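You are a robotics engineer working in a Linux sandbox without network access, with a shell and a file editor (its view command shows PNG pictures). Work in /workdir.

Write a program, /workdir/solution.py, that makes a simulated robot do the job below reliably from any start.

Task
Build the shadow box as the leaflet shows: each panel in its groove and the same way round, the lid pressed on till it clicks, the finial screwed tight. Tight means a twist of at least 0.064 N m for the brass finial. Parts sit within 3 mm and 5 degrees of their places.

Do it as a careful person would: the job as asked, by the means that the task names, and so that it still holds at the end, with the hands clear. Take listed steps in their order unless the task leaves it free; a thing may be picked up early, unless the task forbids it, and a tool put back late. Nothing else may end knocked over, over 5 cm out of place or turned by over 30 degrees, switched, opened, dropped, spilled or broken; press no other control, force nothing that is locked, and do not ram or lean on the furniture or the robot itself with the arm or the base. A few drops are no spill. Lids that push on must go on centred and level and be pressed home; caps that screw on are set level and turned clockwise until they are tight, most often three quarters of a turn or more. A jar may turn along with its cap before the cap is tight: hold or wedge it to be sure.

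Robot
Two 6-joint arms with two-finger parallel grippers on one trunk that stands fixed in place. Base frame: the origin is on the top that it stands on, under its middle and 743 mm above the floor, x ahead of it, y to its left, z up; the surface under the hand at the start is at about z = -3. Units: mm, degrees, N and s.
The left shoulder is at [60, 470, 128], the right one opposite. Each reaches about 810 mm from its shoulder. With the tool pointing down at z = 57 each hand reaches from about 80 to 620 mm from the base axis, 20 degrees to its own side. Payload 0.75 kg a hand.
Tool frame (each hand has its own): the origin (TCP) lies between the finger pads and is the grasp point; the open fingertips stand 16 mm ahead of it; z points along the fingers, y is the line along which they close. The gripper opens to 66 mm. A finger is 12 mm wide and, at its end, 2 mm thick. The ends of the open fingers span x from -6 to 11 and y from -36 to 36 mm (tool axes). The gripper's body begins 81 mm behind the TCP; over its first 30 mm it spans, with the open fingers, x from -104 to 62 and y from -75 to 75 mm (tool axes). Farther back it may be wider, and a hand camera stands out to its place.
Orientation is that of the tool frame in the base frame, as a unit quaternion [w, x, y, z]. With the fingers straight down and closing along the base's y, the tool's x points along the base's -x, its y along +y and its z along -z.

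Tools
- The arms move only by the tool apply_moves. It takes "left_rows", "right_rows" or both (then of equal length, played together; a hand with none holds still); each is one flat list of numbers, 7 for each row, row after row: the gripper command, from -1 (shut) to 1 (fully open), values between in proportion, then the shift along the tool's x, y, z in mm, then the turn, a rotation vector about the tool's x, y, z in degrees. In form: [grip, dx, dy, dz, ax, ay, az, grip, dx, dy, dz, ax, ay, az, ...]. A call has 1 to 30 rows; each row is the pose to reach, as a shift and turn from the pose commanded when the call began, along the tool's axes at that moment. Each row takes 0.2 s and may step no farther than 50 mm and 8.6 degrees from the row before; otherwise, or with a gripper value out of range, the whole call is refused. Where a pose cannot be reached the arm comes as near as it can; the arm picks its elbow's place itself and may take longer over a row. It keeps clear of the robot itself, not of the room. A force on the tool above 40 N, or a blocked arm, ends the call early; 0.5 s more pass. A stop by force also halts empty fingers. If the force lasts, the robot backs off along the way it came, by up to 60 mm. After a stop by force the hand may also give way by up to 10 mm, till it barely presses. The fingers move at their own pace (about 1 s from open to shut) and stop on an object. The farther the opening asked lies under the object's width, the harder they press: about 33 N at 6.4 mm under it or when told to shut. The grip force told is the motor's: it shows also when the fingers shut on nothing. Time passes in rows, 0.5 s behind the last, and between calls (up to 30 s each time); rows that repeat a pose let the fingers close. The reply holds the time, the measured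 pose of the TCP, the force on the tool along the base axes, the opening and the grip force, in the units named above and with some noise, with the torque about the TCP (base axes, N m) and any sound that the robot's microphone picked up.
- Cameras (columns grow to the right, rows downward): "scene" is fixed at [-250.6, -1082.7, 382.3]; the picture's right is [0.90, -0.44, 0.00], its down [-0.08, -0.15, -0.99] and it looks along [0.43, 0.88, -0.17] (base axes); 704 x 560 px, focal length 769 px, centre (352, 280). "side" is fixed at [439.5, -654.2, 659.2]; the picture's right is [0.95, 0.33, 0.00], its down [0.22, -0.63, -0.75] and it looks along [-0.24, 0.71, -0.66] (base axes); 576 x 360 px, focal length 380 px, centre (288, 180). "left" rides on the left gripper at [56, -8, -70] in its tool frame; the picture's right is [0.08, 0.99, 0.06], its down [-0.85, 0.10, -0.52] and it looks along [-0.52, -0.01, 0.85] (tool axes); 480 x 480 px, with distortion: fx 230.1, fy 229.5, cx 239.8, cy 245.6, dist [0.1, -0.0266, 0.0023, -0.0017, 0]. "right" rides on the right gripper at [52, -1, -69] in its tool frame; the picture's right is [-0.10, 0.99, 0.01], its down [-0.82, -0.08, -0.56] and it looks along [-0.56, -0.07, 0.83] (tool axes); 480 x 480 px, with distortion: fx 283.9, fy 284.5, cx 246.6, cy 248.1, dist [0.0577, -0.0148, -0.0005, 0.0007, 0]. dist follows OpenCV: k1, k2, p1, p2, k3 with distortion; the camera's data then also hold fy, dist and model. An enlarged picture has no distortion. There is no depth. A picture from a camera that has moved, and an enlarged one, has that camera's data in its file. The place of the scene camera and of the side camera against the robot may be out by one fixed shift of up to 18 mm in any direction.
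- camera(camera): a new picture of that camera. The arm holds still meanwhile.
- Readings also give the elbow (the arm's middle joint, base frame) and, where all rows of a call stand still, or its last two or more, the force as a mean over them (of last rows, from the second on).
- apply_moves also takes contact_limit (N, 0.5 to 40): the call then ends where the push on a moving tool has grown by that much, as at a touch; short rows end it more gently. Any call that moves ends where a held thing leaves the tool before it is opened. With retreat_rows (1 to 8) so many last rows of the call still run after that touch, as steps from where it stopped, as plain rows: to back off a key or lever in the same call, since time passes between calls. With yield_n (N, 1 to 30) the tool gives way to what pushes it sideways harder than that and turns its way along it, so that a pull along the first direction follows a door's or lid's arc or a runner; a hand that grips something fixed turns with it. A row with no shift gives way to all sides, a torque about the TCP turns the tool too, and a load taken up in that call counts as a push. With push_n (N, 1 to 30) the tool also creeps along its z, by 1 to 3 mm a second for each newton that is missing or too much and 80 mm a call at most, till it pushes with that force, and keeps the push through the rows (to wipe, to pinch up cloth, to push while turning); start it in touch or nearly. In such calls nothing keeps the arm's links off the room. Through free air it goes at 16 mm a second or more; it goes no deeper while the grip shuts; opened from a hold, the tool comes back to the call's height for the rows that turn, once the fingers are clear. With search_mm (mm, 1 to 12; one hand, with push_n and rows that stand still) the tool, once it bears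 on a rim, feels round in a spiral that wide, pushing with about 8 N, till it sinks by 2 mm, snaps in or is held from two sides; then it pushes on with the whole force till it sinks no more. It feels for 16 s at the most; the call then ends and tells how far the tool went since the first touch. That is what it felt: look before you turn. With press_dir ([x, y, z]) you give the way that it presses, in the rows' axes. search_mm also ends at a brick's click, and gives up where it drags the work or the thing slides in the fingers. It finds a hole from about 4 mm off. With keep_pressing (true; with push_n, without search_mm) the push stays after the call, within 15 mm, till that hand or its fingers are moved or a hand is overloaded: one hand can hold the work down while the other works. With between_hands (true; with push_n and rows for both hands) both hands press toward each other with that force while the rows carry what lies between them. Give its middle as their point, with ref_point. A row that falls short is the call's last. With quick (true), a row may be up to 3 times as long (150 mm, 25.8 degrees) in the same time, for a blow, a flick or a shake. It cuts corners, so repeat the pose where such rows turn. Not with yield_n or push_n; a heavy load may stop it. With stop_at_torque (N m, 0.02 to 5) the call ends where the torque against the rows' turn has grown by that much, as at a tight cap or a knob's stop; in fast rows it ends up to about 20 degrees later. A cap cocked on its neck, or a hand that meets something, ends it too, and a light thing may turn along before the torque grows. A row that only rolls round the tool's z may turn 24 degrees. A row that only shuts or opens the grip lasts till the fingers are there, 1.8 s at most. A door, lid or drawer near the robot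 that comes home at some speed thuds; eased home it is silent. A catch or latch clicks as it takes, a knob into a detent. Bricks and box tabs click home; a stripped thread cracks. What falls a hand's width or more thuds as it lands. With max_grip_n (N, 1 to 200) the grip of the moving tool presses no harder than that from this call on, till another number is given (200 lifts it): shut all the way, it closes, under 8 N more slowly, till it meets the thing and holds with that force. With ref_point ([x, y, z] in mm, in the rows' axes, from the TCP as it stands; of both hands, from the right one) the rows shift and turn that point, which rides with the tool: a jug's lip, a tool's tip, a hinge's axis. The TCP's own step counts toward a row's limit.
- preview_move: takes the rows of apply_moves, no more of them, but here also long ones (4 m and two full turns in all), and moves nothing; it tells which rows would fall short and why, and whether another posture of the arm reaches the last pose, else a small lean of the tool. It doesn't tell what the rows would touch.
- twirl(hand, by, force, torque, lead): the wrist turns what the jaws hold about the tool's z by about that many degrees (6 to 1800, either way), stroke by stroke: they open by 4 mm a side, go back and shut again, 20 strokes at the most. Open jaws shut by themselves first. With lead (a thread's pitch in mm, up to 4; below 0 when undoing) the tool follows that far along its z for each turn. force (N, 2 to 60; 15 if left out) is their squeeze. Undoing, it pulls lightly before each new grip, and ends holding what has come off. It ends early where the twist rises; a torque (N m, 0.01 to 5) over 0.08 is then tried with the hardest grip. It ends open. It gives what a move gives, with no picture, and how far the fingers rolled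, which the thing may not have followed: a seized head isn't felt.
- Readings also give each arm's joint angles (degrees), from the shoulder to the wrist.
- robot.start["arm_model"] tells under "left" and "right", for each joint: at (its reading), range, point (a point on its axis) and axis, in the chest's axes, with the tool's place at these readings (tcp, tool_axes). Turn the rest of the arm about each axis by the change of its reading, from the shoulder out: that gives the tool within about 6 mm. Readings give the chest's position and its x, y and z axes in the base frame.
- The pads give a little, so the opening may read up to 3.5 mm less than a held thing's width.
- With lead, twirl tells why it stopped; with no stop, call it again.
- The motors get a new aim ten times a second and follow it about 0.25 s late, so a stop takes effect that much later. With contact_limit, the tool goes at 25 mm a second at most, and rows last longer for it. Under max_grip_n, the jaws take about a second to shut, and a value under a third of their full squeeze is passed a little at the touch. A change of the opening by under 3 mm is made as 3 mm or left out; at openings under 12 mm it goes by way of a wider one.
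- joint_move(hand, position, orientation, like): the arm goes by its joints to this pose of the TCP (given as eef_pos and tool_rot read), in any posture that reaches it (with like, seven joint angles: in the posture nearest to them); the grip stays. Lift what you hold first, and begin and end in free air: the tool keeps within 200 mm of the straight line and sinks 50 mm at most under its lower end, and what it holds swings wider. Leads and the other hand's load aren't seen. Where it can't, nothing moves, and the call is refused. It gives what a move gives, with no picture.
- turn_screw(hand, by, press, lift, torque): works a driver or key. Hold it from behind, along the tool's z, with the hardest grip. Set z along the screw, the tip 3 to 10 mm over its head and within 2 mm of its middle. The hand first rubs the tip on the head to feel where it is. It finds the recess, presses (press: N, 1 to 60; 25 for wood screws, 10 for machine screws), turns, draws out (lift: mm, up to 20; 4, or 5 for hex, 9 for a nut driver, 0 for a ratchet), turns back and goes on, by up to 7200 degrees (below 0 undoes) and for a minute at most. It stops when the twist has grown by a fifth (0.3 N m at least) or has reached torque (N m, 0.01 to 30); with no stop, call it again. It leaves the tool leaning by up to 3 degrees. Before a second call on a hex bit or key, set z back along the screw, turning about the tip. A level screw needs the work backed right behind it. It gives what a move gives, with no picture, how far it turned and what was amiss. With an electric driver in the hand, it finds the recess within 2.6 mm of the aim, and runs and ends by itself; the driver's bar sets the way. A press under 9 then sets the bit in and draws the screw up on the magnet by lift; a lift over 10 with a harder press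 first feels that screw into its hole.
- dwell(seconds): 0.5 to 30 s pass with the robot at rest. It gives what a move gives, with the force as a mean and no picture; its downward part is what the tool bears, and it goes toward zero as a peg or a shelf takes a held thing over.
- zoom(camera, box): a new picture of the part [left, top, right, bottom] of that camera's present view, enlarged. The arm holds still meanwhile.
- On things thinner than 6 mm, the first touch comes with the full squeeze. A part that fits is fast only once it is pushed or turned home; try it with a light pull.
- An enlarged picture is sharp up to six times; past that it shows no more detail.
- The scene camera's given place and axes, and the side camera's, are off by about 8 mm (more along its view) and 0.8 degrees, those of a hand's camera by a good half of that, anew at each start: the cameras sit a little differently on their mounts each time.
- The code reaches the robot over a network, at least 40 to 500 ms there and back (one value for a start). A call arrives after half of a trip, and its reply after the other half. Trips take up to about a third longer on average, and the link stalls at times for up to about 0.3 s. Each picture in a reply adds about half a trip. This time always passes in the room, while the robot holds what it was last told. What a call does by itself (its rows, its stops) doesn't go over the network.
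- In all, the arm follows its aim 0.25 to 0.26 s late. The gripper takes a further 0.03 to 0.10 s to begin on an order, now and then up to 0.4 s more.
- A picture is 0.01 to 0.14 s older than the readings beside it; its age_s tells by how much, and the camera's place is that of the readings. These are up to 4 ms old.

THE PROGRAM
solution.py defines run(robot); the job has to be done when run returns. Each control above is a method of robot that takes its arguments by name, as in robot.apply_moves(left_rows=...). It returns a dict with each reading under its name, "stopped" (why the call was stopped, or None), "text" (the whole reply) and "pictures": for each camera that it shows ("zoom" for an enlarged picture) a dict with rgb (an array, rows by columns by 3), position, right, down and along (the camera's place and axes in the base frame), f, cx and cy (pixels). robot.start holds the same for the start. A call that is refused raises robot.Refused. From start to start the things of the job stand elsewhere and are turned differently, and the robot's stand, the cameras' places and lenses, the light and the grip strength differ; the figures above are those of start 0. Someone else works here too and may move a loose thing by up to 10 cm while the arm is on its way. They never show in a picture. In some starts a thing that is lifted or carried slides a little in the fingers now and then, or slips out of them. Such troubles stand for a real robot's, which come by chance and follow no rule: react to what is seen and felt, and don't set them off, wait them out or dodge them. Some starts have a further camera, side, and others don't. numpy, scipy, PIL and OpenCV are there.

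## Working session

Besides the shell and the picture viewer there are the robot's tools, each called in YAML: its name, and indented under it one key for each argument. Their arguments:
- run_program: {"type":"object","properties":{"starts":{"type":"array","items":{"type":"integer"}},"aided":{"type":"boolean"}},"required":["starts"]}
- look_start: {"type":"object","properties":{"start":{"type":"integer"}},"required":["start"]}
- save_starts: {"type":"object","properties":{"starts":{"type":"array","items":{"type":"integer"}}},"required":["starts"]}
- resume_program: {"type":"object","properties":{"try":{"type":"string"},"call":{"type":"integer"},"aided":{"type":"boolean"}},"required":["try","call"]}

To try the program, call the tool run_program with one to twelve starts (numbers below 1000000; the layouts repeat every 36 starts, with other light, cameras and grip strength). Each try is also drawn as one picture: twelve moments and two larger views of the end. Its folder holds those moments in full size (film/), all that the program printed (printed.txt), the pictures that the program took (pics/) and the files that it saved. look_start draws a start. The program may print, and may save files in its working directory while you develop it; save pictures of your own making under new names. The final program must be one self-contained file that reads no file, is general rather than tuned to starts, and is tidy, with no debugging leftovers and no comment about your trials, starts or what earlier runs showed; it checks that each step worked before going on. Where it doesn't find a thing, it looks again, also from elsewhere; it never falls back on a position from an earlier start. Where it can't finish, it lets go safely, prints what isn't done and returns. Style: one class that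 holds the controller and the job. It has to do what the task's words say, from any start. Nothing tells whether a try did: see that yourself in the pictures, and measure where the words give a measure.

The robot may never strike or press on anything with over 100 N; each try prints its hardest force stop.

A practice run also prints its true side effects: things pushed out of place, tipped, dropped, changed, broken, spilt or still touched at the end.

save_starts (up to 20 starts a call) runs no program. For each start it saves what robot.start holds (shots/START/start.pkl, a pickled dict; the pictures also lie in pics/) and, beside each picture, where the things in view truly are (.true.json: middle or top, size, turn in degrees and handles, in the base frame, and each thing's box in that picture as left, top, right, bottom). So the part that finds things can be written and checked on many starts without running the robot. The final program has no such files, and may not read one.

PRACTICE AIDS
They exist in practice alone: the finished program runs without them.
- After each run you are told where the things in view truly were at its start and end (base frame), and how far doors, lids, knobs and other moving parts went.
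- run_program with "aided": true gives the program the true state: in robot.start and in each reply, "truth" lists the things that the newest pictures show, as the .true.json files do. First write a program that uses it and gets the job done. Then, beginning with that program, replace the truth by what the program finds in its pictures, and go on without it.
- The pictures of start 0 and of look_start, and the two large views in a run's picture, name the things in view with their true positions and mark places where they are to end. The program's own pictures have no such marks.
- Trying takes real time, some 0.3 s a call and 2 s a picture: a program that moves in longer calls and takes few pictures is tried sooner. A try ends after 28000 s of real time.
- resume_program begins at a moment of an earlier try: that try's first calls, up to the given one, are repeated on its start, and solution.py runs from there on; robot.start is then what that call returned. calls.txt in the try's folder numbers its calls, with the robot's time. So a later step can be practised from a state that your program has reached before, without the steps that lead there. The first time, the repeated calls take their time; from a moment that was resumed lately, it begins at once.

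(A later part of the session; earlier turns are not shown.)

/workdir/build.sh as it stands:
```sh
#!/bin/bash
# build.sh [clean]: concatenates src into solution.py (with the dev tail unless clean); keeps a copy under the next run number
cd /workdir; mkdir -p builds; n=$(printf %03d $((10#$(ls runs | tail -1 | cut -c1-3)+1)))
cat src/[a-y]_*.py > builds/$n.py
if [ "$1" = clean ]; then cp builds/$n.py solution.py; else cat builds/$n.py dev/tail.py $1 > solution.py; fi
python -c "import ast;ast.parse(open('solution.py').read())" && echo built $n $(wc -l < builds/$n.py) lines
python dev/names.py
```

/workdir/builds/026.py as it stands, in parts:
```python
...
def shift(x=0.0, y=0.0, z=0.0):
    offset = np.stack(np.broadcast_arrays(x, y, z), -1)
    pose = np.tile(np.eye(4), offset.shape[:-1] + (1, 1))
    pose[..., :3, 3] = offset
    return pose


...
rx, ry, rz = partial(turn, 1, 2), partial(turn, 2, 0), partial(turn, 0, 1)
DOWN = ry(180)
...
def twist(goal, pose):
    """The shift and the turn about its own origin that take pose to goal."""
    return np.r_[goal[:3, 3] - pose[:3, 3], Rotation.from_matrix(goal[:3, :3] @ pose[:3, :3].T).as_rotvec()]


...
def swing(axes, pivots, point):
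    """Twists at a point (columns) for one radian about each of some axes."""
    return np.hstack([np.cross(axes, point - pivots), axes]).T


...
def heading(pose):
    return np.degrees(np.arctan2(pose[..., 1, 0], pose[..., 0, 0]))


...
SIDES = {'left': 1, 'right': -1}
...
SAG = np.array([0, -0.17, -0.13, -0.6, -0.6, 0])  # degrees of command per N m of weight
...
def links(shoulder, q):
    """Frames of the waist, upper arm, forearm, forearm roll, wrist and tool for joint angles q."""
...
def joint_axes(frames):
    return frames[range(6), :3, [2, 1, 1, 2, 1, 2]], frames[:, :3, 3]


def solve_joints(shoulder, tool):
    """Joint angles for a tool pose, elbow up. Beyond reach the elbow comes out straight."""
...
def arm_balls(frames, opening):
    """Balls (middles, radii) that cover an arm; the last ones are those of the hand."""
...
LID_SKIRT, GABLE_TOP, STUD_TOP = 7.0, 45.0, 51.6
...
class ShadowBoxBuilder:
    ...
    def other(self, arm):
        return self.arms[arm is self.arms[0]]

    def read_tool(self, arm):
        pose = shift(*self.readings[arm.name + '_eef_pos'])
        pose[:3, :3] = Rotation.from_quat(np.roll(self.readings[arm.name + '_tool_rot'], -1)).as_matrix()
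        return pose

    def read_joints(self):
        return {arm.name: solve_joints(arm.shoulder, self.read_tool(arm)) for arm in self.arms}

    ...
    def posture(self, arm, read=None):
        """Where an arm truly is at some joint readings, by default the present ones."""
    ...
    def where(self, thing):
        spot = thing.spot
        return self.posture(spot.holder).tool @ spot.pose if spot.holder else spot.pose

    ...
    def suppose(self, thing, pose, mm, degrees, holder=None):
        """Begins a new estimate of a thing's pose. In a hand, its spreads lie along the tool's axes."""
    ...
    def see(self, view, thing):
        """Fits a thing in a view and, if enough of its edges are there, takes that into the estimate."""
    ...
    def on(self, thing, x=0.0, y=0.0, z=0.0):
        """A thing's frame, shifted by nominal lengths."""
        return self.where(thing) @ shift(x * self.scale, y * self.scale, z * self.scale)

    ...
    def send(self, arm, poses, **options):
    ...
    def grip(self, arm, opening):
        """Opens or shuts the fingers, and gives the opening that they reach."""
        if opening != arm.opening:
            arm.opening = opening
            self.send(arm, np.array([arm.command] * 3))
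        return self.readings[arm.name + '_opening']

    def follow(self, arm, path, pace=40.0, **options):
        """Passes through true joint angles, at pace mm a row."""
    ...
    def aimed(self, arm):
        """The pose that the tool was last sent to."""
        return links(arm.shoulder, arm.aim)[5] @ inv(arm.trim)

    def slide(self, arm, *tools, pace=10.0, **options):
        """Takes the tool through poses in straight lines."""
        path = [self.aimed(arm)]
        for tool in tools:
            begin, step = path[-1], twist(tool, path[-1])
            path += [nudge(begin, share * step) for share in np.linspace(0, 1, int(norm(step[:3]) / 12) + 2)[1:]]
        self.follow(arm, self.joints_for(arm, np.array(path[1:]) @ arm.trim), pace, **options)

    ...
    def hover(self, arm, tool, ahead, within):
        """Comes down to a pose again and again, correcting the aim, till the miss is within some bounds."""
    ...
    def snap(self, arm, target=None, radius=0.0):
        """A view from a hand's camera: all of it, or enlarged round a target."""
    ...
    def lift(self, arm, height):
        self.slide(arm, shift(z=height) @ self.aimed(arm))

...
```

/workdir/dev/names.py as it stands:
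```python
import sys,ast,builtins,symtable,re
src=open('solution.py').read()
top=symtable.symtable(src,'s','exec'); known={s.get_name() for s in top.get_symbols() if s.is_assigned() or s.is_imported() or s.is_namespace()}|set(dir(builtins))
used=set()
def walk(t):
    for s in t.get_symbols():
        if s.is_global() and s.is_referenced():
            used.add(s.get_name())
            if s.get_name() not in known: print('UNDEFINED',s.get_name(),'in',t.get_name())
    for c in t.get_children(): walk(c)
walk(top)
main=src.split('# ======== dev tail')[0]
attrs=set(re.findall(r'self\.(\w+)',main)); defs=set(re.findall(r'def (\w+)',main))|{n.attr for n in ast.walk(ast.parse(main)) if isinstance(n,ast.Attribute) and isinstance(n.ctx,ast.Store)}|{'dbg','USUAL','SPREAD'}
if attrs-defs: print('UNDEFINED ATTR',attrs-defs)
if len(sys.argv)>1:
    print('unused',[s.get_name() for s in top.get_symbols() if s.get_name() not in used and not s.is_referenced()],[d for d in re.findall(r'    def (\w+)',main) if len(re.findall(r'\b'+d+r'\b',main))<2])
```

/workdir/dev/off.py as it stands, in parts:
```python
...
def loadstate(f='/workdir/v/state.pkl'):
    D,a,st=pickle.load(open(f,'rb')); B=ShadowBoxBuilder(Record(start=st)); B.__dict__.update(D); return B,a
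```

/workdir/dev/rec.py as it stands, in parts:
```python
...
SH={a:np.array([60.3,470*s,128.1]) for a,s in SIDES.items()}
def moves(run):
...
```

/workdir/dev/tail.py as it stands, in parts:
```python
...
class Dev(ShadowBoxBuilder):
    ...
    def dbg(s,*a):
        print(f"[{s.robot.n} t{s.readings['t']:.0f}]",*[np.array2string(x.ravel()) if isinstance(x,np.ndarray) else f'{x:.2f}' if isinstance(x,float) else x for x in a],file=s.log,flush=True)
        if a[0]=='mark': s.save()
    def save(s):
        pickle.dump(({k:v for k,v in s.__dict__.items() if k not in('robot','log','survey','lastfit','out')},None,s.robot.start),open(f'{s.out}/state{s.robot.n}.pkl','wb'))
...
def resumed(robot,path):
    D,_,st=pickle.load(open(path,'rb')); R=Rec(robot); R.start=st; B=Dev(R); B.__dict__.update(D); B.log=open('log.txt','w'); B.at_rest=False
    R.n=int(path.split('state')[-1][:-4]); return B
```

```bash
cd /workdir && ./lg 026 . 80
```

```text
== 026_start109
[471] turn 0 [0.1 0.6 4.1 -1.1 -0.] [-1.3 1.1 5.4] 0.03 17.00 79.24 -170.00 [200.0, 1.0, 158.0] -180.00
[474] turn 0 [0.5 0.2 4.1 -1.1 0.7] [-1.7 1.7 3.8] 0.01 17.00 159.51 110.00 [200.0, -1.0, 158.0] -180.00
[474] mark
[476] open [0.4 0.5 3.9 -0.8 0.3] [-1.9 3.5 -2.5] 0.02 34.00 159.58
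[478] back [0.7 -0.6 6.3 -0.6 0.5] [-0.9 0.7 0.4] -0.05 34.00 -159.20
[479] grip 17.00
[482] press [0.6 -1.2 6.1 -0.7 1.3] [0.8 -2.5 10.7] -0.02 17.00 -159.73 109.00 [200.0, 0.0, 158.0] -180.00
[485] turn 1 [-1.2 0.2 5.5 0.1 0.4] [-1.6 2 5.3] 0.04 17.00 -80.43 30.00 [200.0, 0.0, 158.0] -180.00
[488] turn 1 [0 1.9 5.6 -0.5 -0.5] [-0.7 3.9 5.3] 0.06 17.00 -0.82 -51.00 [200.0, 0.0, 158.0] -180.00
[491] turn 1 [2.4 1.5 5.1 -1.3 -0.1] [-0.8 1.8 5.8] 0.06 17.00 79.66 -132.00 [200.0, 0.0, 158.0] -180.00
[494] turn 1 [1.9 -0.7 4.9 -1.1 1.2] [-0.1 -1.6 2.8] 0.04 17.00 159.35 148.00 [200.0, 0.0, 157.0] -180.00
[494] mark
[496] open [1.4 0.6 4.8 -0.9 0.3] [-1.4 3.5 -1.3] 0.02 33.70 159.81
[498] back [1.8 0.1 5.3 -0.6 0.5] [-0.7 3 -1.1] -0.06 33.70 -159.30
[499] grip 17.00
[502] press [0.6 -2 5.1 -0.6 1.4] [-0.6 -2.4 11.5] -0.06 17.00 -160.03 148.00 [200.0, 0.0, 157.0] -180.00
[505] turn 2 [-1.6 0.1 4.9 0.2 0.5] [-1.9 2 7.4] 0.03 17.00 -80.51 68.00 [200.0, 0.0, 157.0] -180.00
[508] turn 2 [-0.2 1.5 4.9 -0.6 -0.4] [-1.2 3.5 5.] 0.05 17.00 -0.72 -11.00 [200.0, -1.0, 157.0] -180.00
[511] turn 2 [2.8 1.3 4.3 -1.5 -0.] [-0.6 2.2 3.5] 0.05 17.00 79.63 -90.00 [200.0, 0.0, 157.0] -180.00
[514] turn 2 [2.5 -1.3 4.1 -1.2 1.3] [-0.3 -2.2 5.1] 0.05 17.00 159.37 -170.00 [200.0, 0.0, 157.0] -180.00
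[514] mark
[516] open [2.1 1.2 4.8 -1 0.2] [-0.6 4.5 -1.8] 0.05 34.00 159.97
[518] back [2.2 0.1 5.6 -0.6 0.5] [-1 3.1 -1.7] -0.02 34.00 -159.42
[519] grip 17.00
[522] press [1 -1.8 4.7 -0.7 1.3] [0.5 -4.1 10.4] -0.04 17.00 -159.87 -169.00 [200.0, 2.0, 157.0] -179.00
[525] turn 3 [-2.5 0.1 4.8 0.2 0.5] [-0.6 2.8 5.7] 0.04 17.00 -80.26 112.00 [200.0, 0.0, 157.0] -179.00
[528] turn 3 [-0.1 2 4.9 -0.5 -0.4] [-1.5 2.5 8.5] 0.05 17.00 -0.40 32.00 [201.0, -2.0, 157.0] -179.00
[531] turn 3 [4.3 2 3.9 -1.5 -0.] [1.1 2.7 6.] 0.03 17.00 79.38 -47.00 [200.0, 0.0, 157.0] -179.00
[534] turn 3 [3.4 -0.6 3.3 -1.3 1.2] [-1 -0.4 3.4] 0.00 17.00 159.41 -126.00 [200.0, 2.0, 156.0] -179.00
[534] mark
[536] open [3.2 0.6 3.5 -1.1 0.3] [-1.3 3.5 -0.9] 0.03 34.00 159.79
[538] back [2.8 -1.8 2.9 -0.6 0.9] [1 -1 0.] -0.04 34.00 -159.48
[539] grip 17.00
[542] press [1.7 -1.7 3 -0.6 1.2] [0.7 -4.1 9.8] -0.03 17.00 -159.75 -125.00 [201.0, 3.0, 156.0] -177.00
[545] turn 4 [-3.4 0.8 2.6 0.3 0.2] [-2.7 3.9 10.9] 0.05 16.70 -80.33 160.00 [201.0, 1.0, 156.0] -178.00
[548] turn 4 [0.5 2.5 3.2 -0.6 -0.6] [-1.1 3.3 7.6] 0.05 16.70 -0.61 81.00 [201.0, -3.0, 157.0] -178.00
[551] turn 4 [7.6 3.6 1.7 -1.4 -0.3] [0.5 2.4 3.8] 0.03 16.70 79.56 2.00 [202.0, 1.0, 156.0] -179.00
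[554] turn 4 [5.9 -1.2 1.9 -1.2 1.3] [0.4 -2.4 7.8] 0.02 16.70 159.61 -78.00 [202.0, 3.0, 156.0] -179.00
[554] mark
[556] open [4.8 0.6 1.7 -1.1 0.4] [-0.2 0.4 0.4] 0.05 33.70 159.97
[558] back [3.1 0.3 3.2 -0.6 0.6] [-0.9 1.3 -0.1] -0.05 33.70 -159.11
[559] grip 16.00
[562] press [3.8 -1.6 3.8 -0.8 1.4] [1.8 -3.6 10.6] -0.03 16.00 -159.89 -78.00 [203.0, 5.0, 155.0] -175.00
[565] turn 5 [-2.7 0.6 4.4 0.2 0.4] [-1.3 2 11.3] 0.03 15.60 -80.41 -156.00 [204.0, 1.0, 156.0] -175.00
[568] turn 5 [2.7 2.9 4.8 -0.7 -0.5] [-0.5 5.1 8.] 0.02 15.30 -0.50 132.00 [205.0, -7.0, 157.0] -175.00
[569] TEXT ['stopped in row 4 (left hand): the held thing left the tool; the commanded pose is now the measured one']
[571] mark [5.1 3.2 -0.6 -1.3 -0.9] [0.8 -0.9 1.3] -0.03 0.00 30.43 133.00 [205.0, -17.0, 159.0] -175.00
```

```bash
cd /workdir
cat > dev/x.py <<'EOF'

def run(robot):
    B=resumed(robot,'/workdir/runs/023_start109/state467.pkl'); s=B
    lid,finial=s.lid,s.finial; arm=finial.spot.holder; watcher=s.other(arm)
    def off():
        return (inv(s.posture(arm).tool)@s.on(lid,z=GABLE_TOP))[:3,3]
    def tr():
        s.suppose(lid,s.where(lid),(2,2,.2),(.1,.1,2)); s.see(s.snap(watcher,s.on(lid,z=30)[:3,3],100),lid); T=s.truth
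        return [off(),T['brass finial']['yaw'],T['brass finial']['centre'],T['gabled lid']['yaw']]
    def rd(): return [np.array(s.readings[arm.name+'_wrist_force']),s.readings[arm.name+'_wrist_torque'][2],s.readings[arm.name+'_opening'],s.posture(arm).q[5]]
    def roll(to,step,**o):
        d=to-arm.aim[5]; n=int(abs(d)/step)+1; arm.aim=arm.aim+np.r_[0,0,0,0,0,d]
        s.send(arm,arm.command@rz(np.linspace(0,d,n+1)[1:]),**o)
    try:
        for k in range(10):
            s.slide(arm,shift(z=3)@s.aimed(arm),pace=2); s.grip(arm,34); s.lift(arm,10); roll(0,22); roll(-160,22); tr()
            tool=shift(*s.on(lid,z=GABLE_TOP)[:3,3])@shift(z=21)@rz(heading(s.aimed(arm))+180)@DOWN@shift(-1)
            s.hover(arm,tool,10,(.6,.8,1.5,9)); s.grip(arm,0)
            s.slide(arm,shift(z=-3)@s.aimed(arm),pace=2); s.dbg('press',*rd(),*tr())
            for to in np.arange(-80,161,80):
                roll(to,6,stop_at_torque=0.12); a=rd(); s.dbg('turn',k,*a,*tr())
                s.save()
    except RuntimeError as e:
        print(e); s.dbg('mark',*rd(),*tr())
EOF
./build.sh dev/x.py
```

```text
built 027 1418 lines
```

resume_program:
  try: "023_start109"
  call: 467
  aided: true

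```text
start 109: the program ran to its end; ended at 1335 s after 164 calls; force stops 0; side effects: shadow finial is still touched; picture: runs/027_start109/film.png
truly, at the start (base frame, mm): grooved case middle [233.0, 30.0, 52.0], turned -94.0 degrees; sky panel middle [350.0, 234.0, 49.0], turned -106.0 degrees; hills panel middle [306.0, 246.0, 49.0], turned -106.0 degrees; village panel middle [300.0, -273.0, 49.0], turned -95.0 degrees; forest panel middle [263.0, -270.0, 49.0], turned -95.0 degrees; stag panel middle [395.0, 222.0, 49.0], turned -105.0 degrees; clear pane middle [337.0, -276.0, 49.0], turned -95.0 degrees; gabled lid middle [176.0, -279.0, 37.0], turned -91.0 degrees; brass finial middle [193.0, 302.0, 8.0], turned -11.0 degrees; shadow box leaflet middle [519.0, -102.0, 131.0], turned -104.0 degrees; slotted board middle [328.0, 240.0, 6.0], turned -105.0 degrees; panel board middle [259.0, -269.0, 6.0], turned -95.0 degrees
truly, at the end (base frame, mm): grooved case middle [200.0, 12.0, 52.0], turned -24.0 degrees; sky panel middle [210.0, 36.0, 58.0], turned -24.0 degrees; hills panel middle [206.0, 26.0, 58.0], turned -24.0 degrees; village panel middle [202.0, 17.0, 58.0], turned -24.0 degrees; forest panel middle [197.0, 8.0, 58.0], turned -24.0 degrees; stag panel middle [194.0, -1.0, 58.0], turned -24.0 degrees; clear pane middle [189.0, -11.0, 58.0], turned 156.0 degrees; gabled lid middle [200.0, 12.0, 123.0], turned 156.0 degrees; brass finial middle [200.0, 12.0, 154.0], turned 96.0 degrees; panel board middle [258.0, -270.0, 6.0], turned -95.0 degrees; shadow box leaflet middle [519.0, -102.0, 131.0], turned -104.0 degrees; slotted board middle [326.0, 242.0, 6.0], turned -106.0 degrees
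stopped: stopped in row 7 (left hand): the torque grew by the amount asked; the commanded pose is now the measured one
```

```bash
cd /workdir && ./lg 027 . 80 ' see |grip'
```

```text
== 027_start109
[476] hover [-0.2 -2.6 -2.6 -0.2] [-0.2 -0.7 1.4 0.1]
[480] press [1.7 -2.6 4.9] 0.01 17.30 -160.06 [0.7 0.1 21.9] -107.00 [200.0, 1.0, 158.0] -180.00
[483] turn 0 [-1.7 1.8 0.2] 0.08 17.00 -80.64 [0.2 -1.4 21.8] 173.00 [200.0, 2.0, 158.0] 180.00
[486] turn 0 [0.8 -0.3 -0.2] 0.08 17.00 -0.53 [-1.4 -0.6 21.6] 92.00 [200.0, 1.0, 158.0] 179.00
[489] turn 0 [-0.4 0.9 -0.8] 0.06 17.00 79.37 [-1.1 1 21.4] 12.00 [200.0, 2.0, 158.0] 180.00
[492] turn 0 [-0.5 2.1 2.] 0.03 17.00 159.44 [0.4 0.9 21.3] -69.00 [200.0, 3.0, 158.0] 180.00
[500] hover [0.6 0.4 0.3 0.5]
[504] press [0.1 -2.5 2.3] 0.03 17.00 -159.89 [1.9 0.3 21.3] -70.00 [200.0, 3.0, 158.0] 180.00
[507] turn 1 [-0.3 -1.7 -0.4] 0.05 17.00 -80.62 [1.1 -1.2 21.] -150.00 [199.0, 5.0, 158.0] 177.00
[510] turn 1 [-0.3 1.3 0.6] 0.04 17.00 -0.66 [-0.6 -0.1 20.8] 130.00 [200.0, 6.0, 158.0] 176.00
[513] turn 1 [-0.8 0.9 2.3] 0.06 17.00 79.25 [0.1 1.2 20.9] 50.00 [201.0, 5.0, 157.0] 172.00
[516] turn 1 [0 -2.2 2.5] 0.05 17.00 159.43 [1.3 0.5 20.9] -30.00 [200.0, 5.0, 158.0] 173.00
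[526] hover [0.3 1 -0.9 0.5] [0.6 0.2 2.4 -0.] [0 0.4 -0.1 -0.2]
[530] press [-0.3 -1.4 4.5] 0.04 17.00 -159.03 [2.1 -0.1 21.] -31.00 [201.0, 8.0, 157.0] 173.00
[533] turn 2 [-0.1 -0.9 0.4] 0.02 17.00 -80.11 [1.3 -1.3 21.1] -109.00 [201.0, 9.0, 157.0] 173.00
[536] turn 2 [-1.6 2.3 -0.9] 0.07 17.00 -0.42 [-0.4 -0.1 20.6] 172.00 [201.0, 11.0, 157.0] 169.00
[539] turn 2 [-1.3 2.7 -0.5] 0.04 17.00 79.74 [0.5 1.2 20.3] 92.00 [201.0, 11.0, 157.0] 169.00
[542] MISS 542 r lid 0.24 548 [0 0 0 0 0 0.]
[542] turn 2 [-1.7 -0.1 -0.3] 0.04 17.00 159.89 [0.1 -0.5 20.7] 12.00 [201.0, 9.0, 157.0] 153.00
[549] MISS 549 r lid 0.22 566 [0 0 0 0 0 0.]
[550] hover [0 -0.2 0 -0.5]
[554] MISS 554 r lid 0.22 551 [0 0 0 0 0 0.]
[554] press [2.2 -1.7 1.4] -0.05 17.00 -159.29 [0.6 0.7 20.3] 13.00 [202.0, 8.0, 156.0] 153.00
[557] MISS 557 r lid 0.17 574 [0 0 0 0 0 0.]
[557] turn 3 [-0.4 -0.2 4.8] 0.06 17.00 -80.13 [2.5 -2.6 20.2] -66.00 [201.0, 12.0, 156.0] 152.00
[560] MISS 560 r lid 0.15 593 [0 0 0 0 0 0.]
[560] turn 3 [-0.2 0.6 -0.6] 0.06 17.00 -0.39 [-3.1 -3.5 20.3] -146.00 [203.0, 15.0, 156.0] 147.00
[563] MISS 563 r lid 0.15 586 [0 0 0 0 0 0.]
[563] turn 3 [-1.1 2.3 4.4] 0.01 17.00 79.91 [-2.7 3.2 20.1] 134.00 [204.0, 15.0, 156.0] 147.00
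[566] MISS 566 r lid 0.14 593 [0 0 0 0 0 0.]
[566] turn 3 [-0.2 -0.1 4.3] 0.04 17.00 160.02 [3 2.7 20.4] 54.00 [203.0, 12.0, 157.0] 148.00
[573] MISS 573 r lid 0.16 612 [0 0 0 0 0 0.]
[575] hover [1 1.5 3.5 0.1] [-0.1 0.8 1 0.1]
[579] MISS 579 r lid 0.16 598 [0 0 0 0 0 0.]
[579] press [2.5 -1.2 5.7] -0.01 17.30 -159.75 [1.3 2.5 21.7] 51.00 [204.0, 14.0, 156.0] 148.00
[582] MISS 582 r lid 0.15 599 [0 0 0 0 0 0.]
[582] turn 4 [-1.2 3 4.7] 0.07 17.30 -80.31 [-0.2 -3.1 21.4] -28.00 [204.0, 13.0, 156.0] 148.00
[585] MISS 585 r lid 0.22 568 [0 0 0 0 0 0.]
[585] turn 4 [-0.3 3 4.6] 0.01 17.30 -0.15 [-3.8 -1.2 21.4] -109.00 [202.0, 11.0, 156.0] 150.00
[588] MISS 588 r lid 0.16 600 [0 0 0 0 0 0.]
[588] turn 4 [1 0.4 -0.2] 0.05 17.30 79.93 [-4.3 0.9 21.1] 172.00 [202.0, 11.0, 156.0] 150.00
[591] MISS 591 r lid 0.17 583 [0 0 0 0 0 0.]
[591] turn 4 [-0.2 0.6 0.1] 0.06 17.30 159.62 [-0.3 3.4 20.7] 92.00 [202.0, 14.0, 155.0] 151.00
[598] MISS 598 r lid 0.19 608 [0 0 0 0 0 0.]
[600] hover [-0.1 1.6 1.6 -0.] [0.4 0.3 1.3 -0.1]
[604] MISS 604 r lid 0.19 589 [0 0 0 0 0 0.]
[604] press [0.2 -0.6 8.] 0.03 16.30 -159.49 [0.9 0.1 22.] 91.00 [202.0, 16.0, 155.0] 152.00
[607] MISS 607 r lid 0.18 586 [0 0 0 0 0 0.]
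[607] turn 5 [-3.5 4.7 9.] 0.08 15.60 -80.35 [-5.9 -3.5 22.1] 9.00 [201.0, 13.0, 156.0] 151.00
[610] MISS 610 r lid 0.21 562 [0 0 0 0 0 0.]
[610] turn 5 [-3.9 6.8 3.5] 0.04 15.60 -0.48 [-5 5 22.3] -71.00 [197.0, 7.0, 156.0] 155.00
[613] MISS 613 r lid 0.25 551 [0 0 0 0 0 0.]
[613] turn 5 [1 3.3 0.5] 0.06 13.90 79.65 [-5.7 1.5 20.8] -148.00 [198.0, 10.0, 155.0] 155.00
[616] MISS 616 r lid 0.23 570 [0 0 0 0 0 0.]
[616] turn 5 [4.1 -5.4 5.8] 0.03 13.60 159.85 [-4 3.7 21.8] 132.00 [201.0, 17.0, 156.0] 156.00
[623] MISS 623 r lid 0.23 576 [0 0 0 0 0 0.]
[624] hover [-0.2 0.4 0.8 0.1]
[628] MISS 628 r lid 0.21 573 [0 0 0 0 0 0.]
[628] press [0.5 -0.7 7.6] 0.05 17.30 -159.57 [0.2 -1.4 21.] 129.00 [200.0, 12.0, 154.0] 156.00
[629] TEXT ['stopped in row 7 (left hand): the torque grew by the amount asked; the commanded pose is now the measured one']
[631] MISS 631 r lid 0.23 570 [0 0 0 0 0 0.]
[631] mark [-0.4 -1.1 0.8] -0.07 17.30 -124.36 [-1.6 -2.5 21.3] 96.00 [200.0, 12.0, 154.0] 156.00
```

```bash
cd /workdir
cat > dev/x.py <<'EOF'

def run(robot):
    B=resumed(robot,'/workdir/runs/027_start109/state631.pkl'); s=B
    lid,finial=s.lid,s.finial; arm=finial.spot.holder; watcher=s.other(arm)
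    def tr():
        s.snap(watcher,s.on(lid,z=30)[:3,3],100); T=s.truth
        return [T['brass finial']['yaw'],T['brass finial']['centre'],T['gabled lid']['yaw']]
    def rd(): return [np.array(s.readings[arm.name+'_wrist_force']),s.readings[arm.name+'_wrist_torque'][2],s.readings[arm.name+'_opening'],arm.aim[5],s.posture(arm).q[5],s.posture(arm).tool[:3,3]]
    frames=links(arm.shoulder,arm.aim); push=SAG*1e-3*swing(*joint_axes(frames),frames[5][:3,3])[2]
    try:
        s.follow(arm,[arm.aim+10*push],2); s.dbg('press',*rd(),*tr())
        for d in [1]*10+[2]*8+[5]*6:
            s.follow(arm,[arm.aim+np.r_[0,0,0,0,0,d]],6); a=rd(); b=tr(); s.dbg('turn',*a,*b,rd()[1])
    except RuntimeError as e:
        print(e); s.dbg('mark',*rd(),*tr())
EOF
./build.sh dev/x.py
```

```text
built 028 1418 lines
```

resume_program:
  try: "027_start109"
  call: 631
  aided: true

```text
start 109: the program ran to its end; ended at 1401 s after 63 calls; force stops 0; side effects: shadow finial is still touched; picture: runs/028_start109/film.png
truly, at the start (base frame, mm): grooved case middle [233.0, 30.0, 52.0], turned -94.0 degrees; sky panel middle [350.0, 234.0, 49.0], turned -106.0 degrees; hills panel middle [306.0, 246.0, 49.0], turned -106.0 degrees; village panel middle [300.0, -273.0, 49.0], turned -95.0 degrees; forest panel middle [263.0, -270.0, 49.0], turned -95.0 degrees; stag panel middle [395.0, 222.0, 49.0], turned -105.0 degrees; clear pane middle [337.0, -276.0, 49.0], turned -95.0 degrees; gabled lid middle [176.0, -279.0, 37.0], turned -91.0 degrees; brass finial middle [193.0, 302.0, 8.0], turned -11.0 degrees; shadow box leaflet middle [519.0, -102.0, 131.0], turned -104.0 degrees; slotted board middle [328.0, 240.0, 6.0], turned -105.0 degrees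; panel board middle [259.0, -269.0, 6.0], turned -95.0 degrees
truly, at the end (base frame, mm): grooved case middle [205.0, 15.0, 52.0], turned -28.0 degrees; sky panel middle [217.0, 37.0, 58.0], turned -28.0 degrees; hills panel middle [212.0, 28.0, 58.0], turned -28.0 degrees; village panel middle [207.0, 20.0, 58.0], turned -28.0 degrees; forest panel middle [202.0, 10.0, 58.0], turned -28.0 degrees; stag panel middle [198.0, 1.0, 58.0], turned -28.0 degrees; clear pane middle [193.0, -8.0, 58.0], turned 152.0 degrees; gabled lid middle [205.0, 15.0, 123.0], turned 152.0 degrees; brass finial middle [205.0, 15.0, 154.0], turned 91.0 degrees; panel board middle [258.0, -270.0, 6.0], turned -95.0 degrees; shadow box leaflet middle [519.0, -102.0, 131.0], turned -104.0 degrees; slotted board middle [326.0, 242.0, 6.0], turned -106.0 degrees
stopped: stopped in row 4 (left hand): the held thing left the tool; the commanded pose is now the measured one
```

```bash
cd /workdir && ./lg 028 . 80 ' see |grip'
```

```text
== 028_start109
[634] press [-0.6 -0.7 1.1] 0.03 17.30 -124.36 -124.51 [199.5 11.2 159.6] 96.00 [200.0, 12.0, 154.0] 156.00
[637] turn [-0.8 -1.1 0.9] 0.10 17.30 -123.36 -124.06 [199.4 11.2 159.6] 96.00 [200.0, 12.0, 154.0] 156.00 0.06
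[640] turn [-0.8 -0.6 0.5] 0.11 17.30 -122.36 -122.74 [199.3 11.1 159.6] 95.00 [200.0, 12.0, 154.0] 156.00 0.06
[643] turn [0.2 -0.6 0.1] 0.06 17.00 -121.36 -121.89 [199.1 11.1 159.6] 95.00 [200.0, 12.0, 154.0] 156.00 0.13
[646] turn [-0.3 -0.5 -0.2] 0.14 17.00 -120.36 -120.97 [199 11 159.6] 95.00 [200.0, 12.0, 154.0] 156.00 0.09
[649] turn [-0.8 0.2 0.3] 0.18 17.00 -119.36 -120.01 [198.8 11 159.7] 95.00 [200.0, 12.0, 154.0] 156.00 0.20
[652] turn [-0.8 0 0.4] 0.21 17.00 -118.36 -119.10 [198.7 11 159.8] 95.00 [200.0, 12.0, 154.0] 156.00 0.19
[655] turn [-0.8 -0.9 0.7] 0.19 17.00 -117.36 -118.23 [198.6 11 159.8] 95.00 [200.0, 12.0, 154.0] 156.00 0.22
[658] turn [-0.2 -1 0.2] 0.18 17.00 -116.36 -116.76 [198.4 11 159.8] 95.00 [200.0, 13.0, 154.0] 156.00 0.18
[661] turn [-1.2 -3.1 2.4] 0.17 17.00 -115.36 -116.06 [198.2 11 159.7] 95.00 [200.0, 13.0, 154.0] 156.00 0.18
[664] turn [-0.3 -1.4 2.5] 0.03 16.70 -114.36 -114.76 [197.9 11.1 159.7] 95.00 [200.0, 13.0, 155.0] 156.00 0.03
[667] turn [-1 -1.3 2.] 0.05 16.30 -112.36 -113.15 [197.6 10.9 159.7] 95.00 [200.0, 13.0, 155.0] 156.00 0.07
[670] turn [-0.9 0.7 0.1] 0.03 16.00 -110.36 -110.86 [197.1 10.8 159.6] 95.00 [200.0, 13.0, 155.0] 156.00 0.06
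[673] turn [-2.7 -1.1 -0.3] 0.06 16.00 -108.36 -109.00 [196.7 10.3 159.6] 95.00 [200.0, 13.0, 154.0] 155.00 0.05
[676] turn [-1.3 0.8 0.4] 0.08 15.60 -106.36 -106.92 [197.5 11.2 159.6] 93.00 [201.0, 14.0, 154.0] 154.00 0.03
[679] turn [-1.9 -0.1 5.3] 0.09 15.60 -104.36 -104.74 [198 11.7 159.5] 93.00 [202.0, 14.0, 154.0] 154.00 0.08
[682] turn [-0.2 -1.1 5.4] 0.16 15.60 -102.36 -103.08 [198 11.6 159.5] 93.00 [202.0, 14.0, 154.0] 153.00 0.14
[685] turn [-0.6 -0.8 -0.3] 0.03 15.00 -100.36 -100.92 [197.7 11.4 159.6] 93.00 [203.0, 14.0, 155.0] 153.00 0.02
[688] turn [-1 -0.8 5.7] 0.16 15.00 -98.36 -98.90 [197.3 11.5 159.4] 92.00 [203.0, 14.0, 154.0] 153.00 0.14
[691] turn [-1.7 1.7 0.] 0.16 14.60 -93.36 -94.01 [196.6 11.9 159.4] 92.00 [203.0, 14.0, 154.0] 153.00 0.15
[692] TEXT ['stopped in row 4 (left hand): the held thing left the tool; the commanded pose is now the measured one']
[694] mark [-3.2 0.3 1.7] 0.05 0.00 -88.83 -88.83 [194.6 11 159.3] 91.00 [205.0, 15.0, 154.0] 152.00
```

```bash
cd /workdir && cat dev/rec.py; cat > /tmp/t2.py <<'EOF'
import pickle,sys
def load(run):
    f=open(f'/workdir/runs/{run}/rec.pkl','rb'); R=[('start',{},pickle.load(f))]
    try:
        while 1: R.append(pickle.load(f))
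    except EOFError: return R
for run,sl in ('026_start109',slice(-8,None)),('027_start109',slice(-9,None)),('028_start109',slice(0,5)),('028_start109',slice(-7,None)):
    print(run)
    for n,k,o in load(run)[sl]:
        if 'left_eef_pos' in o: print(n,o['t'],o['left_eef_pos'],o['left_joint angles'],o['left_wrist_force'],o['stopped'],[round(x,1) for x in k.get('left_rows',[])[-7:]])
EOF
./py /tmp/t2.py
```

```text
"joint command vs reading for each move of a recorded run"
import sys,glob,pickle; sys.path[:0]=['/workdir/dev','/workdir']
exec(open('/workdir/src/a_geometry.py').read())
np.set_printoptions(suppress=True,precision=2,linewidth=220)
def load(run):
    f=open(glob.glob(f'/workdir/runs/{run}')[0]+'/rec.pkl','rb'); st=pickle.load(f); R=[]
    try:
        while 1: R.append(pickle.load(f))
    except EOFError: return st,[r for r in R if not isinstance(r[2],str)]
def pose(p,q):
    T=shift(*p); T[:3,:3]=Rotation.from_quat(np.roll(q,-1)).as_matrix(); return T
def rd(o,a): return pose(o[a+'_eef_pos'],o[a+'_tool_rot'])
SH={a:np.array([60.3,470*s,128.1]) for a,s in SIDES.items()}
def moves(run):
    st,R=load(run); C={a:rd(st,a) for a in SIDES}; out=[]; last=st
    for n,(nm,k,o) in enumerate(R,1):
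        for a in SIDES:
            if nm=='joint_move' and k['hand']==a: C[a]=pose(k['position'],k['orientation'])
            if a+'_rows' in k:
                r=np.reshape(k[a+'_rows'],(-1,7)); S=shift(*r[:,1:4].T); S[:,:3,:3]=Rotation.from_rotvec(r[:,4:],degrees=True).as_matrix()
                P=C[a]@S; q=solve_joints(SH[a],rd(o,a))
                out.append(Record(n=n,a=a,c0=solve_joints(SH[a],C[a]),path=solve_joints(SH[a],P),q0=solve_joints(SH[a],rd(last,a)),q=q,tau=weight_torques(links(SH[a],q)),o=o,k=k,T=rd(o,a),C=P[-1])); C[a]=P[-1]
        if nm!='zoom': last=o
    return out
if __name__=='__main__':
    for m in moves(sys.argv[1]):
        if int(sys.argv[2])<=m.n<=int(sys.argv[3]): print(m.n,m.a[0],len(m.path),'dc',m.path[-1]-m.c0,'c-q',m.path[-1]-m.q,'F',np.array(m.o[m.a+'_wrist_force']))
026_start109
dwell 1198.4 [196.2, 2.0, 163.7] [73.1, 26.3, 0.0, 65.1, 1.8, 88.2, 79.1] [-1.3, 1.6, 11.7] None []
apply_moves 1201.4 [201.3, 3.8, 164.0] [72.6, 26.2, 0.0, 65.1, 1.2, 88.3, -0.8] [-0.5, 5.1, 8.0] None [-1.0, 0.0, 0.0, 0.0, -0.0, -0.0, 80.0]
dwell 1202.7 [201.2, 3.7, 163.7] [72.7, 26.2, 0.0, 65.1, 1.2, 88.3, -1.2] [-2.3, 4.8, 7.3] None []
apply_moves 1205.2 [203.5, 3.9, 158.6] [72.5, 26.7, 0.0, 65.4, 0.9, 87.9, -31.8] [0.8, -0.9, 1.3] stopped in row 4 (left hand): the held thing left the tool; the commanded pose is now the measured one [-1.0, -0.0, 0.0, 0.0, -0.0, 0.0, 80.0]
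dwell 1206.5 [203.6, 3.9, 158.6] [72.5, 26.7, 0.0, 65.4, 0.9, 87.9, -31.8] [0.6, -1.2, 1.3] None []
027_start109
apply_moves 1324.9 [200.9, 12.1, 163.7] [71.7, 24.2, 0.0, 68.6, 2.8, 86.6, 158.2] [-0.1, -2.1, -0.3] None [0.0, -2.3, -0.0, 15.6, -0.3, -0.8, -0.1]
apply_moves 1326.7 [199.2, 11.8, 163.0] [71.9, 24.2, 0.0, 68.7, 2.8, 86.6, 158.2] [0.0, -0.7, 0.8] None [-1.0, 0.0, 0.0, 0.0, -0.0, 0.0, -0.0]
apply_moves 1328.1 [199.2, 11.8, 162.9] [71.9, 23.9, 0.0, 69.0, 2.8, 86.2, 158.2] [0.5, -0.7, 7.6] None [-1.0, -0.0, -0.2, 3.8, -0.0, -0.1, -0.0]
dwell 1329.4 [199.2, 11.8, 162.9] [71.9, 23.9, 0.0, 69.0, 2.8, 86.1, 158.2] [0.1, -2.4, 7.2] None []
apply_moves 1333.4 [197.7, 11.8, 163.3] [72.1, 23.9, 0.0, 69.0, 2.9, 86.3, 123.1] [-0.4, -1.1, 0.8] stopped in row 7 (left hand): the torque grew by the amount asked; the commanded pose is now the measured one [-1.0, -0.0, 0.0, 0.0, -0.0, 0.0, 80.0]
dwell 1334.7 [197.7, 11.8, 163.3] [72.1, 23.9, 0.0, 69.0, 2.9, 86.3, 123.1] [1.0, -1.3, 0.3] None []
028_start109
start 1335.0 [197.7, 11.8, 163.1] [72.1, 23.9, 0.0, 69.0, 2.9, 86.3, 123.1] [0.4, -1.2, 1.2] None []
apply_moves 1336.6 [197.7, 11.8, 163.0] [72.1, 23.9, 0.0, 69.0, 2.9, 86.3, 123.1] [-0.6, -0.7, 1.1] None [-1.0, -2.6, -0.6, 1.4, -0.2, -0.1, -0.1]
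dwell 1337.9 [197.7, 11.8, 163.0] [72.1, 23.9, 0.0, 69.0, 2.9, 86.3, 123.1] [-0.4, -1.0, 1.3] None []
apply_moves 1339.5 [197.6, 11.8, 163.0] [72.1, 23.9, 0.0, 69.0, 2.9, 86.3, 122.7] [-0.8, -1.1, 0.9] None [-1.0, 0.0, -0.0, -0.0, 0.0, 0.0, 1.0]
028_start109
apply_moves 1395.5 [194.8, 12.4, 162.8] [72.2, 23.9, 0.0, 69.2, 3.4, 86.5, 92.7] [-1.7, 1.7, 0.0] None [-1.0, 0.0, -0.0, -0.0, 0.0, 0.0, 5.0]
dwell 1396.8 [194.8, 12.4, 162.8] [72.2, 23.9, 0.0, 69.2, 3.4, 86.5, 92.7] [-0.8, 1.3, -0.8] None []
apply_moves 1398.8 [192.8, 11.5, 162.7] [72.4, 23.9, 0.0, 69.2, 3.6, 86.4, 87.5] [-3.2, 0.3, 1.7] stopped in row 4 (left hand): the held thing left the tool; the commanded pose is now the measured one [-1.0, 0.0, -0.0, -0.0, 0.0, -0.0, 5.0]
dwell 1400.1 [190.1, 10.8, 163.1] [72.7, 23.8, 0.0, 69.2, 3.5, 86.4, 87.4] [-0.2, -0.7, 0.3] None []
```

```bash
cd /workdir && cat > /tmp/t3.py <<'EOF'
from off import *
import re
for run in '023','026','027':
  for f in sorted(glob.glob(f'/workdir/runs/{run}_start109/state*.pkl')):
    s,_=loadstate(f); a=s.arms[0]
    print(f[-7:-4],solve_joints(a.shoulder,a.command)-s.read_joints()['left'],twist(a.command,s.read_tool(a))[:3],s.readings['left_wrist_force'],(SAG*s.posture(a).torques)[1:3])
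EOF
./py /tmp/t3.py; ./py dev/rec.py 021_start109 385 392;  ./py dev/rec.py 021_start109 433 441
```

```text
455 [ 0.21 -0.79 -0.27  0.08  0.07 -0.24] [2.03 0.52 8.15] [0.3, -1.7, 0.6] [-1.29 -0.5 ]
467 [ 0.12 -0.58 -0.05  0.08 -0.29 -0.3 ] [ 1.45 -0.42  5.21] [0.5, -0.3, 7.2] [-1.29 -0.5 ]
474 [ 0.18 -0.25 -0.21 -0.01 -0.18  0.33] [ 1.76 -0.77  3.31] [-0.5, 1.6, 2.6] [-1.27 -0.48]
494 [-0.   -0.09 -0.15  0.17  0.22  0.5 ] [0.44 0.42 1.52] [0.8, -1.3, 2.7] [-1.26 -0.48]
514 [-0.01 -0.19 -0.    0.09  0.25  0.08] [-0.05  1.01  1.62] [-0.2, -1.6, 5.5] [-1.27 -0.48]
534 [-0.11 -0.19 -0.02  0.01  0.19  0.39] [-1.05  0.39  1.72] [0.0, -3.1, 4.2] [-1.27 -0.48]
554 [-0.37 -0.32  0.05  0.01  0.4   0.28] [-3.54  0.78  2.42] [0.3, -2.6, 4.4] [-1.27 -0.48]
571 [-0.01 -0.01  0.01  0.   -0.   -0.01] [-0.1  0.   0. ] [0.6, -1.2, 1.3] [-1.29 -0.49]
483 [ 0.06 -1.16 -0.19  0.09 -0.5   0.37] [ 1.22 -1.3  10.87] [-1.0, 1.1, -0.1] [-1.28 -0.49]
486 [ 0.01 -0.9  -0.67  0.08  0.2   0.35] [ 0.62 -0.9  11.17] [-0.4, 0.5, 0.2] [-1.28 -0.5 ]
489 [ 0.02 -0.9  -0.7  -0.02  0.04  0.51] [ 0.62 -1.6  11.37] [-0.6, -0.6, -0.1] [-1.27 -0.49]
492 [ 0.03 -0.94 -0.66  0.01 -0.15  0.06] [ 0.92 -2.   11.47] [-0.6, 3.0, 0.2] [-1.26 -0.48]
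507 [ 0.13 -1.19 -0.45  0.11 -0.21  0.18] [ 1.87 -0.99 12.42] [0.4, 0.3, -0.2] [-1.27 -0.49]
510 [ 0.12 -1.15 -0.55  0.19 -0.12  0.25] [ 2.07 -0.99 12.62] [-0.5, 0.6, 0.8] [-1.28 -0.5 ]
513 [ 0.08 -1.08 -0.65  0.08 -0.06  0.67] [ 1.47 -1.39 12.52] [-0.9, 0.3, 0.4] [-1.27 -0.49]
516 [ 0.1  -1.02 -0.71  0.09 -0.02  0.49] [ 1.67 -1.49 12.42] [1.2, -1.9, 3.3] [-1.25 -0.48]
533 [ 0.08 -0.99 -0.53 -0.09  0.    0.2 ] [ 0.69 -1.1  11.11] [1.0, -1.5, -0.1] [-1.26 -0.49]
536 [ 0.12 -1.   -0.59 -0.01 -0.48  0.52] [ 1.89 -2.7  11.51] [-0.2, 2.5, -0.8] [-1.26 -0.5 ]
539 [ 0.15 -0.99 -0.65  0.11 -0.5   0.33] [ 2.59 -2.8  11.71] [-1.9, 3.0, -1.0] [-1.25 -0.49]
542 [ 0.13 -0.95 -0.62  0.1  -0.24  0.21] [ 2.09 -1.9  11.31] [-1.1, -0.1, 1.1] [-1.24 -0.48]
557 [-0.07 -1.11 -0.4  -0.03 -0.2   0.24] [-0.2  -1.56 11.37] [-0.8, 1.3, 0.0] [-1.25 -0.49]
560 [-0.15 -0.99 -0.56  0.02 -0.3   0.49] [-0.4  -2.66 11.27] [0.3, -0.2, -0.3] [-1.25 -0.5 ]
563 [-0.08 -1.09 -0.44  0.23 -0.57  0.18] [ 1.   -2.66 11.37] [-0.9, 1.4, 2.1] [-1.25 -0.49]
566 [ 0.04 -0.91 -0.66  0.1  -0.35  0.11] [ 1.6  -2.66 11.07] [-0.8, 0.3, 4.5] [-1.23 -0.48]
582 [ 0.01 -0.65 -0.21  0.02 -0.75  0.41] [ 1.08 -2.74  6.58] [-0.8, 1.5, 1.5] [-1.24 -0.49]
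585 [-0.03 -0.4  -0.63 -0.12 -0.48  0.25] [ 0.58 -3.74  6.68] [-0.3, 2.6, 4.5] [-1.25 -0.5 ]
588 [-0.3  -0.6  -0.36 -0.25 -0.22  0.28] [-2.72 -2.64  6.98] [1.1, 0.8, -0.3] [-1.24 -0.49]
591 [-0.24 -0.71 -0.26 -0.18 -0.14  0.42] [-2.22 -1.74  7.38] [0.9, 1.6, -0.3] [-1.23 -0.48]
607 [ 0.32 -0.13 -0.58  0.45 -0.53  0.32] [ 5.24 -2.5   4.1 ] [-2.2, 2.9, 7.4] [-1.24 -0.49]
610 [ 0.39 -0.23 -0.38  0.26 -0.88  0.65] [ 5.34 -2.9   3.9 ] [-3.8, 6.3, 3.0] [-1.25 -0.5 ]
613 [-0.45 -0.43 -0.36 -0.59 -0.31  0.5 ] [-4.86 -3.8   5.6 ] [0.4, 3.3, 0.9] [-1.24 -0.49]
616 [-0.54 -0.47 -0.11 -0.26  0.7   0.25] [-5.96  0.6   4.5 ] [2.7, -4.6, 4.6] [-1.23 -0.48]
631 [-0.    0.   -0.    0.    0.    0.05] [0. 0. 0.] [1.0, -1.3, 0.3] [-1.23 -0.48]
385 r 8 dc [ 0.08 -0.76  4.17 -0.   -3.42  0.09] c-q [ 0.13 -1.21 -0.25  0.14  0.06  0.12] F [ 0.7  2.4 -0.1]
386 r 13 dc [-0.   -0.01 -0.03 -0.27  0.04  0.11] c-q [ 0.17 -1.24 -0.01  0.08 -0.45  0.1 ] F [1.3 2.5 0. ]
387 r 12 dc [ 0.    0.04  0.08  0.03 -0.21 -0.04] c-q [ 0.16 -1.12 -0.6   0.09  0.4   0.11] F [ 0.9  2.7 -0.1]
388 r 6 dc [ 0.    0.67  1.68  0.   -1.97 -0.01] c-q [ 0.14 -0.52 -0.01  0.16 -0.26  0.03] F [ 1.3 -0.6  4.5]
389 r 10 dc [-0.  0. -0.  0.  0.  0.] c-q [ 0.21  0.71 -3.12  0.16  3.66  0.06] F [-1.8 -9.2 29. ]
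390 r 3 dc [0. 0. 0. 0. 0. 0.] c-q [-0.    0.4  -2.56 -0.11  5.24  0.05] F [ 0.8  1.9 21.3]
391 r 7 dc [ -0.03  -1.35 -10.48   0.05  10.33   0.04] c-q [-0.02 -1.44 -7.34  0.07  6.22  0.07] F [-0.6 -0.9 -1. ]
433 l 3 dc [-0.  0. -0.  0.  0. -0.] c-q [-0.63 -1.35 -0.35 -0.03  0.36 -0.58] F [ 2.6 -0.6 -1.3]
434 l 12 dc [ 0.    6.11  4.57 -0.02 -9.68 -0.09] c-q [-0.23 -0.28  0.05  0.13 -0.1  -0.38] F [0.4 0.5 1.3]
435 l 5 dc [-0.    1.55  0.94  0.16 -2.31 -0.9 ] c-q [-0.17 -0.22 -0.22  0.06  0.17 -0.68] F [0.4 0.5 1.4]
436 l 3 dc [-0.    1.26  0.65  0.04 -1.97 -0.09] c-q [-0.17 -0.24 -0.1   0.14 -0.   -0.83] F [ 0.4 -1.   0.2]
437 l 3 dc [-0.    1.07  0.49  0.06 -1.59 -0.13] c-q [-0.19 -0.42  0.15 -0.21 -0.22 -0.15] F [0.3 1.1 1.1]
438 l 3 dc [0. 0. 0. 0. 0. 0.] c-q [-0.12 -0.46  0.11 -0.06 -0.13  0.05] F [ 0.3 -0.1  1. ]
439 l 10 dc [ 0.   -6.44 -3.95 -0.04  8.88  0.09] c-q [-0.2  -1.22 -1.   -0.11  0.23  0.  ] F [ 0.7  0.8 -0.9]
440 l 20 dc [-61.13  24.25 -59.74  -0.31  35.66  10.  ] c-q [-0.07 -0.63 -0.87 -0.1  -0.14  0.39] F [-0.7  4.  -1.6]
441 l 1 dc [0. 0. 0. 0. 0. 0.] c-q [-0.1  -0.72 -0.59 -0.06 -0.18  0.21] F [-1.5  2.9 -1.3]
```

```bash
cd /workdir
cat > /tmp/t4.py <<'EOF'
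from rec import *
for m in moves('021_start111'):
    if 409<=m.n<=415:
        F=links(SH[m.a],m.path[-1]); print(m.n,m.path[-1],m.q,m.T[:3,3],m.T[:3,0],m.T[:3,2])
        P,r=arm_balls(F,34); print('   ',(norm(P[:,:2]-SH[m.a][:2],axis=1)-r)[6:15],P[6:15,2])
        own = norm(P[:6, None] - P[None, 8:], axis=-1) - r[:6, None] - r[8:]; print('   own',own.min(),np.unravel_index(own.argmin(),own.shape))
EOF
./py /tmp/t4.py; grep -h "out of reach" runs/*/log.txt | cut -c1-220 | head; cat > /tmp/t5.py <<'EOF'
from rec import *
import os
for d in sorted(glob.glob('/workdir/runs/01[5-9]*'))+sorted(glob.glob('/workdir/runs/02[01]*')):
    st,R=load(os.path.basename(d))
    print(os.path.basename(d),[max(o.get(a+'_gripper_force',0) for n,k,o in R) for a in SIDES])
EOF
./py /tmp/t5.py
```

```text
409 [-119.94   -9.24  138.56   25.54   78.06 -142.86] [-119.87   -8.65  139.1    25.31   78.01 -142.9 ] [ 53.3 290.1  77.8] [-0.8  -0.15 -0.59] [ 0.57  0.15 -0.81]
    [158.72 205.14 186.27 172.63 194.8  150.68 166.38 136.25 159.04] [281.78 243.76 203.3  162.6  124.97 216.01 210.24 163.66  71.48]
   own 56.73290108640643 (np.int64(5), np.int64(4))
410 [-113.45   -5.47  145.97   30.41   66.7  -144.54] [-113.76   -4.99  145.38   29.9    66.91 -144.25] [ 82.8 293.8  39.2] [-0.8  -0.16 -0.58] [ 0.57  0.15 -0.81]
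    [145.78 183.95 167.38 156.79 175.03 143.73 152.83 116.61 152.04] [247.28 200.98 160.77 120.32  82.42 174.22 168.08 121.47  29.78]
   own 69.45206150615394 (np.int64(5), np.int64(4))
411 [-111.81   -4.02  147.4    31.99   63.96 -145.31] [-112.18   -3.95  147.14   31.32   64.07 -144.83] [ 90.7 297.3  29.5] [-0.8  -0.16 -0.59] [ 0.57  0.15 -0.81]
    [143.99 179.78 163.78 153.95 171.11 143.15 150.62 112.96 151.5 ] [238.93 190.77 150.67 110.32  72.31 164.43 158.14 111.53  20.04]
   own 72.28969132705987 (np.int64(5), np.int64(4))
412 [-110.47   -2.73  148.45   33.58   61.5  -146.22] [-111.06   -2.49  147.9    32.82   62.08 -145.93] [ 96.3 297.3  22.3] [-0.79 -0.16 -0.59] [ 0.57  0.15 -0.81]
    [142.81 176.6  161.36 152.44 168.86 143.27 149.39 110.79 152.42] [232.29 182.71 142.63 102.3   64.26 156.44 150.13 103.32  11.97]
   own 74.20231755697526 (np.int64(5), np.int64(0))
413 [-109.32   -1.55  149.28   34.98   59.48 -147.01] [-111.04   -2.51  147.92   32.83   62.07 -145.93] [ 96.4 297.4  22.3] [-0.79 -0.16 -0.59] [ 0.57  0.15 -0.81]
    [141.99 174.03 159.38 151.19 166.91 143.5  148.46 109.02 153.1 ] [226.7  175.97 135.89  95.58  57.53 149.76 143.42  96.52   5.26]
   own 75.41887738771521 (np.int64(5), np.int64(0))
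414 [-109.32   -1.55  149.28   34.98   59.48 -147.01] [-111.05   -2.66  148.17   33.1    61.79 -145.95] [ 96.9 297.5  22. ] [-0.79 -0.16 -0.59] [ 0.57  0.15 -0.81]
    [141.99 174.03 159.38 151.19 166.91 143.5  148.46 109.02 153.1 ] [226.7  175.97 135.89  95.58  57.53 149.76 143.42  96.52   5.26]
   own 75.41887738771518 (np.int64(5), np.int64(0))
415 [-109.32  -11.92  145.59   31.28   69.68 -138.55] [-111.06  -11.47  144.85   30.2    71.75 -139.23] [ 95.4 295.7  65.9] [-0.8  -0.16 -0.58] [ 0.57  0.14 -0.81]
    [132.35 175.74 162.18 154.9  171.41 146.3  151.29 112.7  157.68] [268.28 226.85 186.12 145.15 107.8  198.05 192.66 145.41  53.14]
   own 68.13133970891005 (np.int64(5), np.int64(4))
[153 t326] FAIL fit_panel out of reach for the right arm
[413 t868]   TEXT ["left hand out of reach, approached as far as the arm can: row 1 (row 1: the arm would meet the robot's body; short by 5.0 mm and 0.0 degrees)"]
015_start111 [25.0, 25.0]
015_start24 [24.8, 24.0]
016_start111 [31.0, 31.5]
016_start24 [33.2, 33.6]
017_start111 [31.7, 31.6]
017_start24 [33.5, 0.2]
018_start111 [25.0, 25.0]
019_start111 [31.7, 31.7]
019_start24 [33.7, 33.5]
020_start111 [31.5, 31.7]
020_start24 [0.2, 33.6]
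021_start109 [29.7, 29.6]
021_start111 [31.7, 31.6]
```

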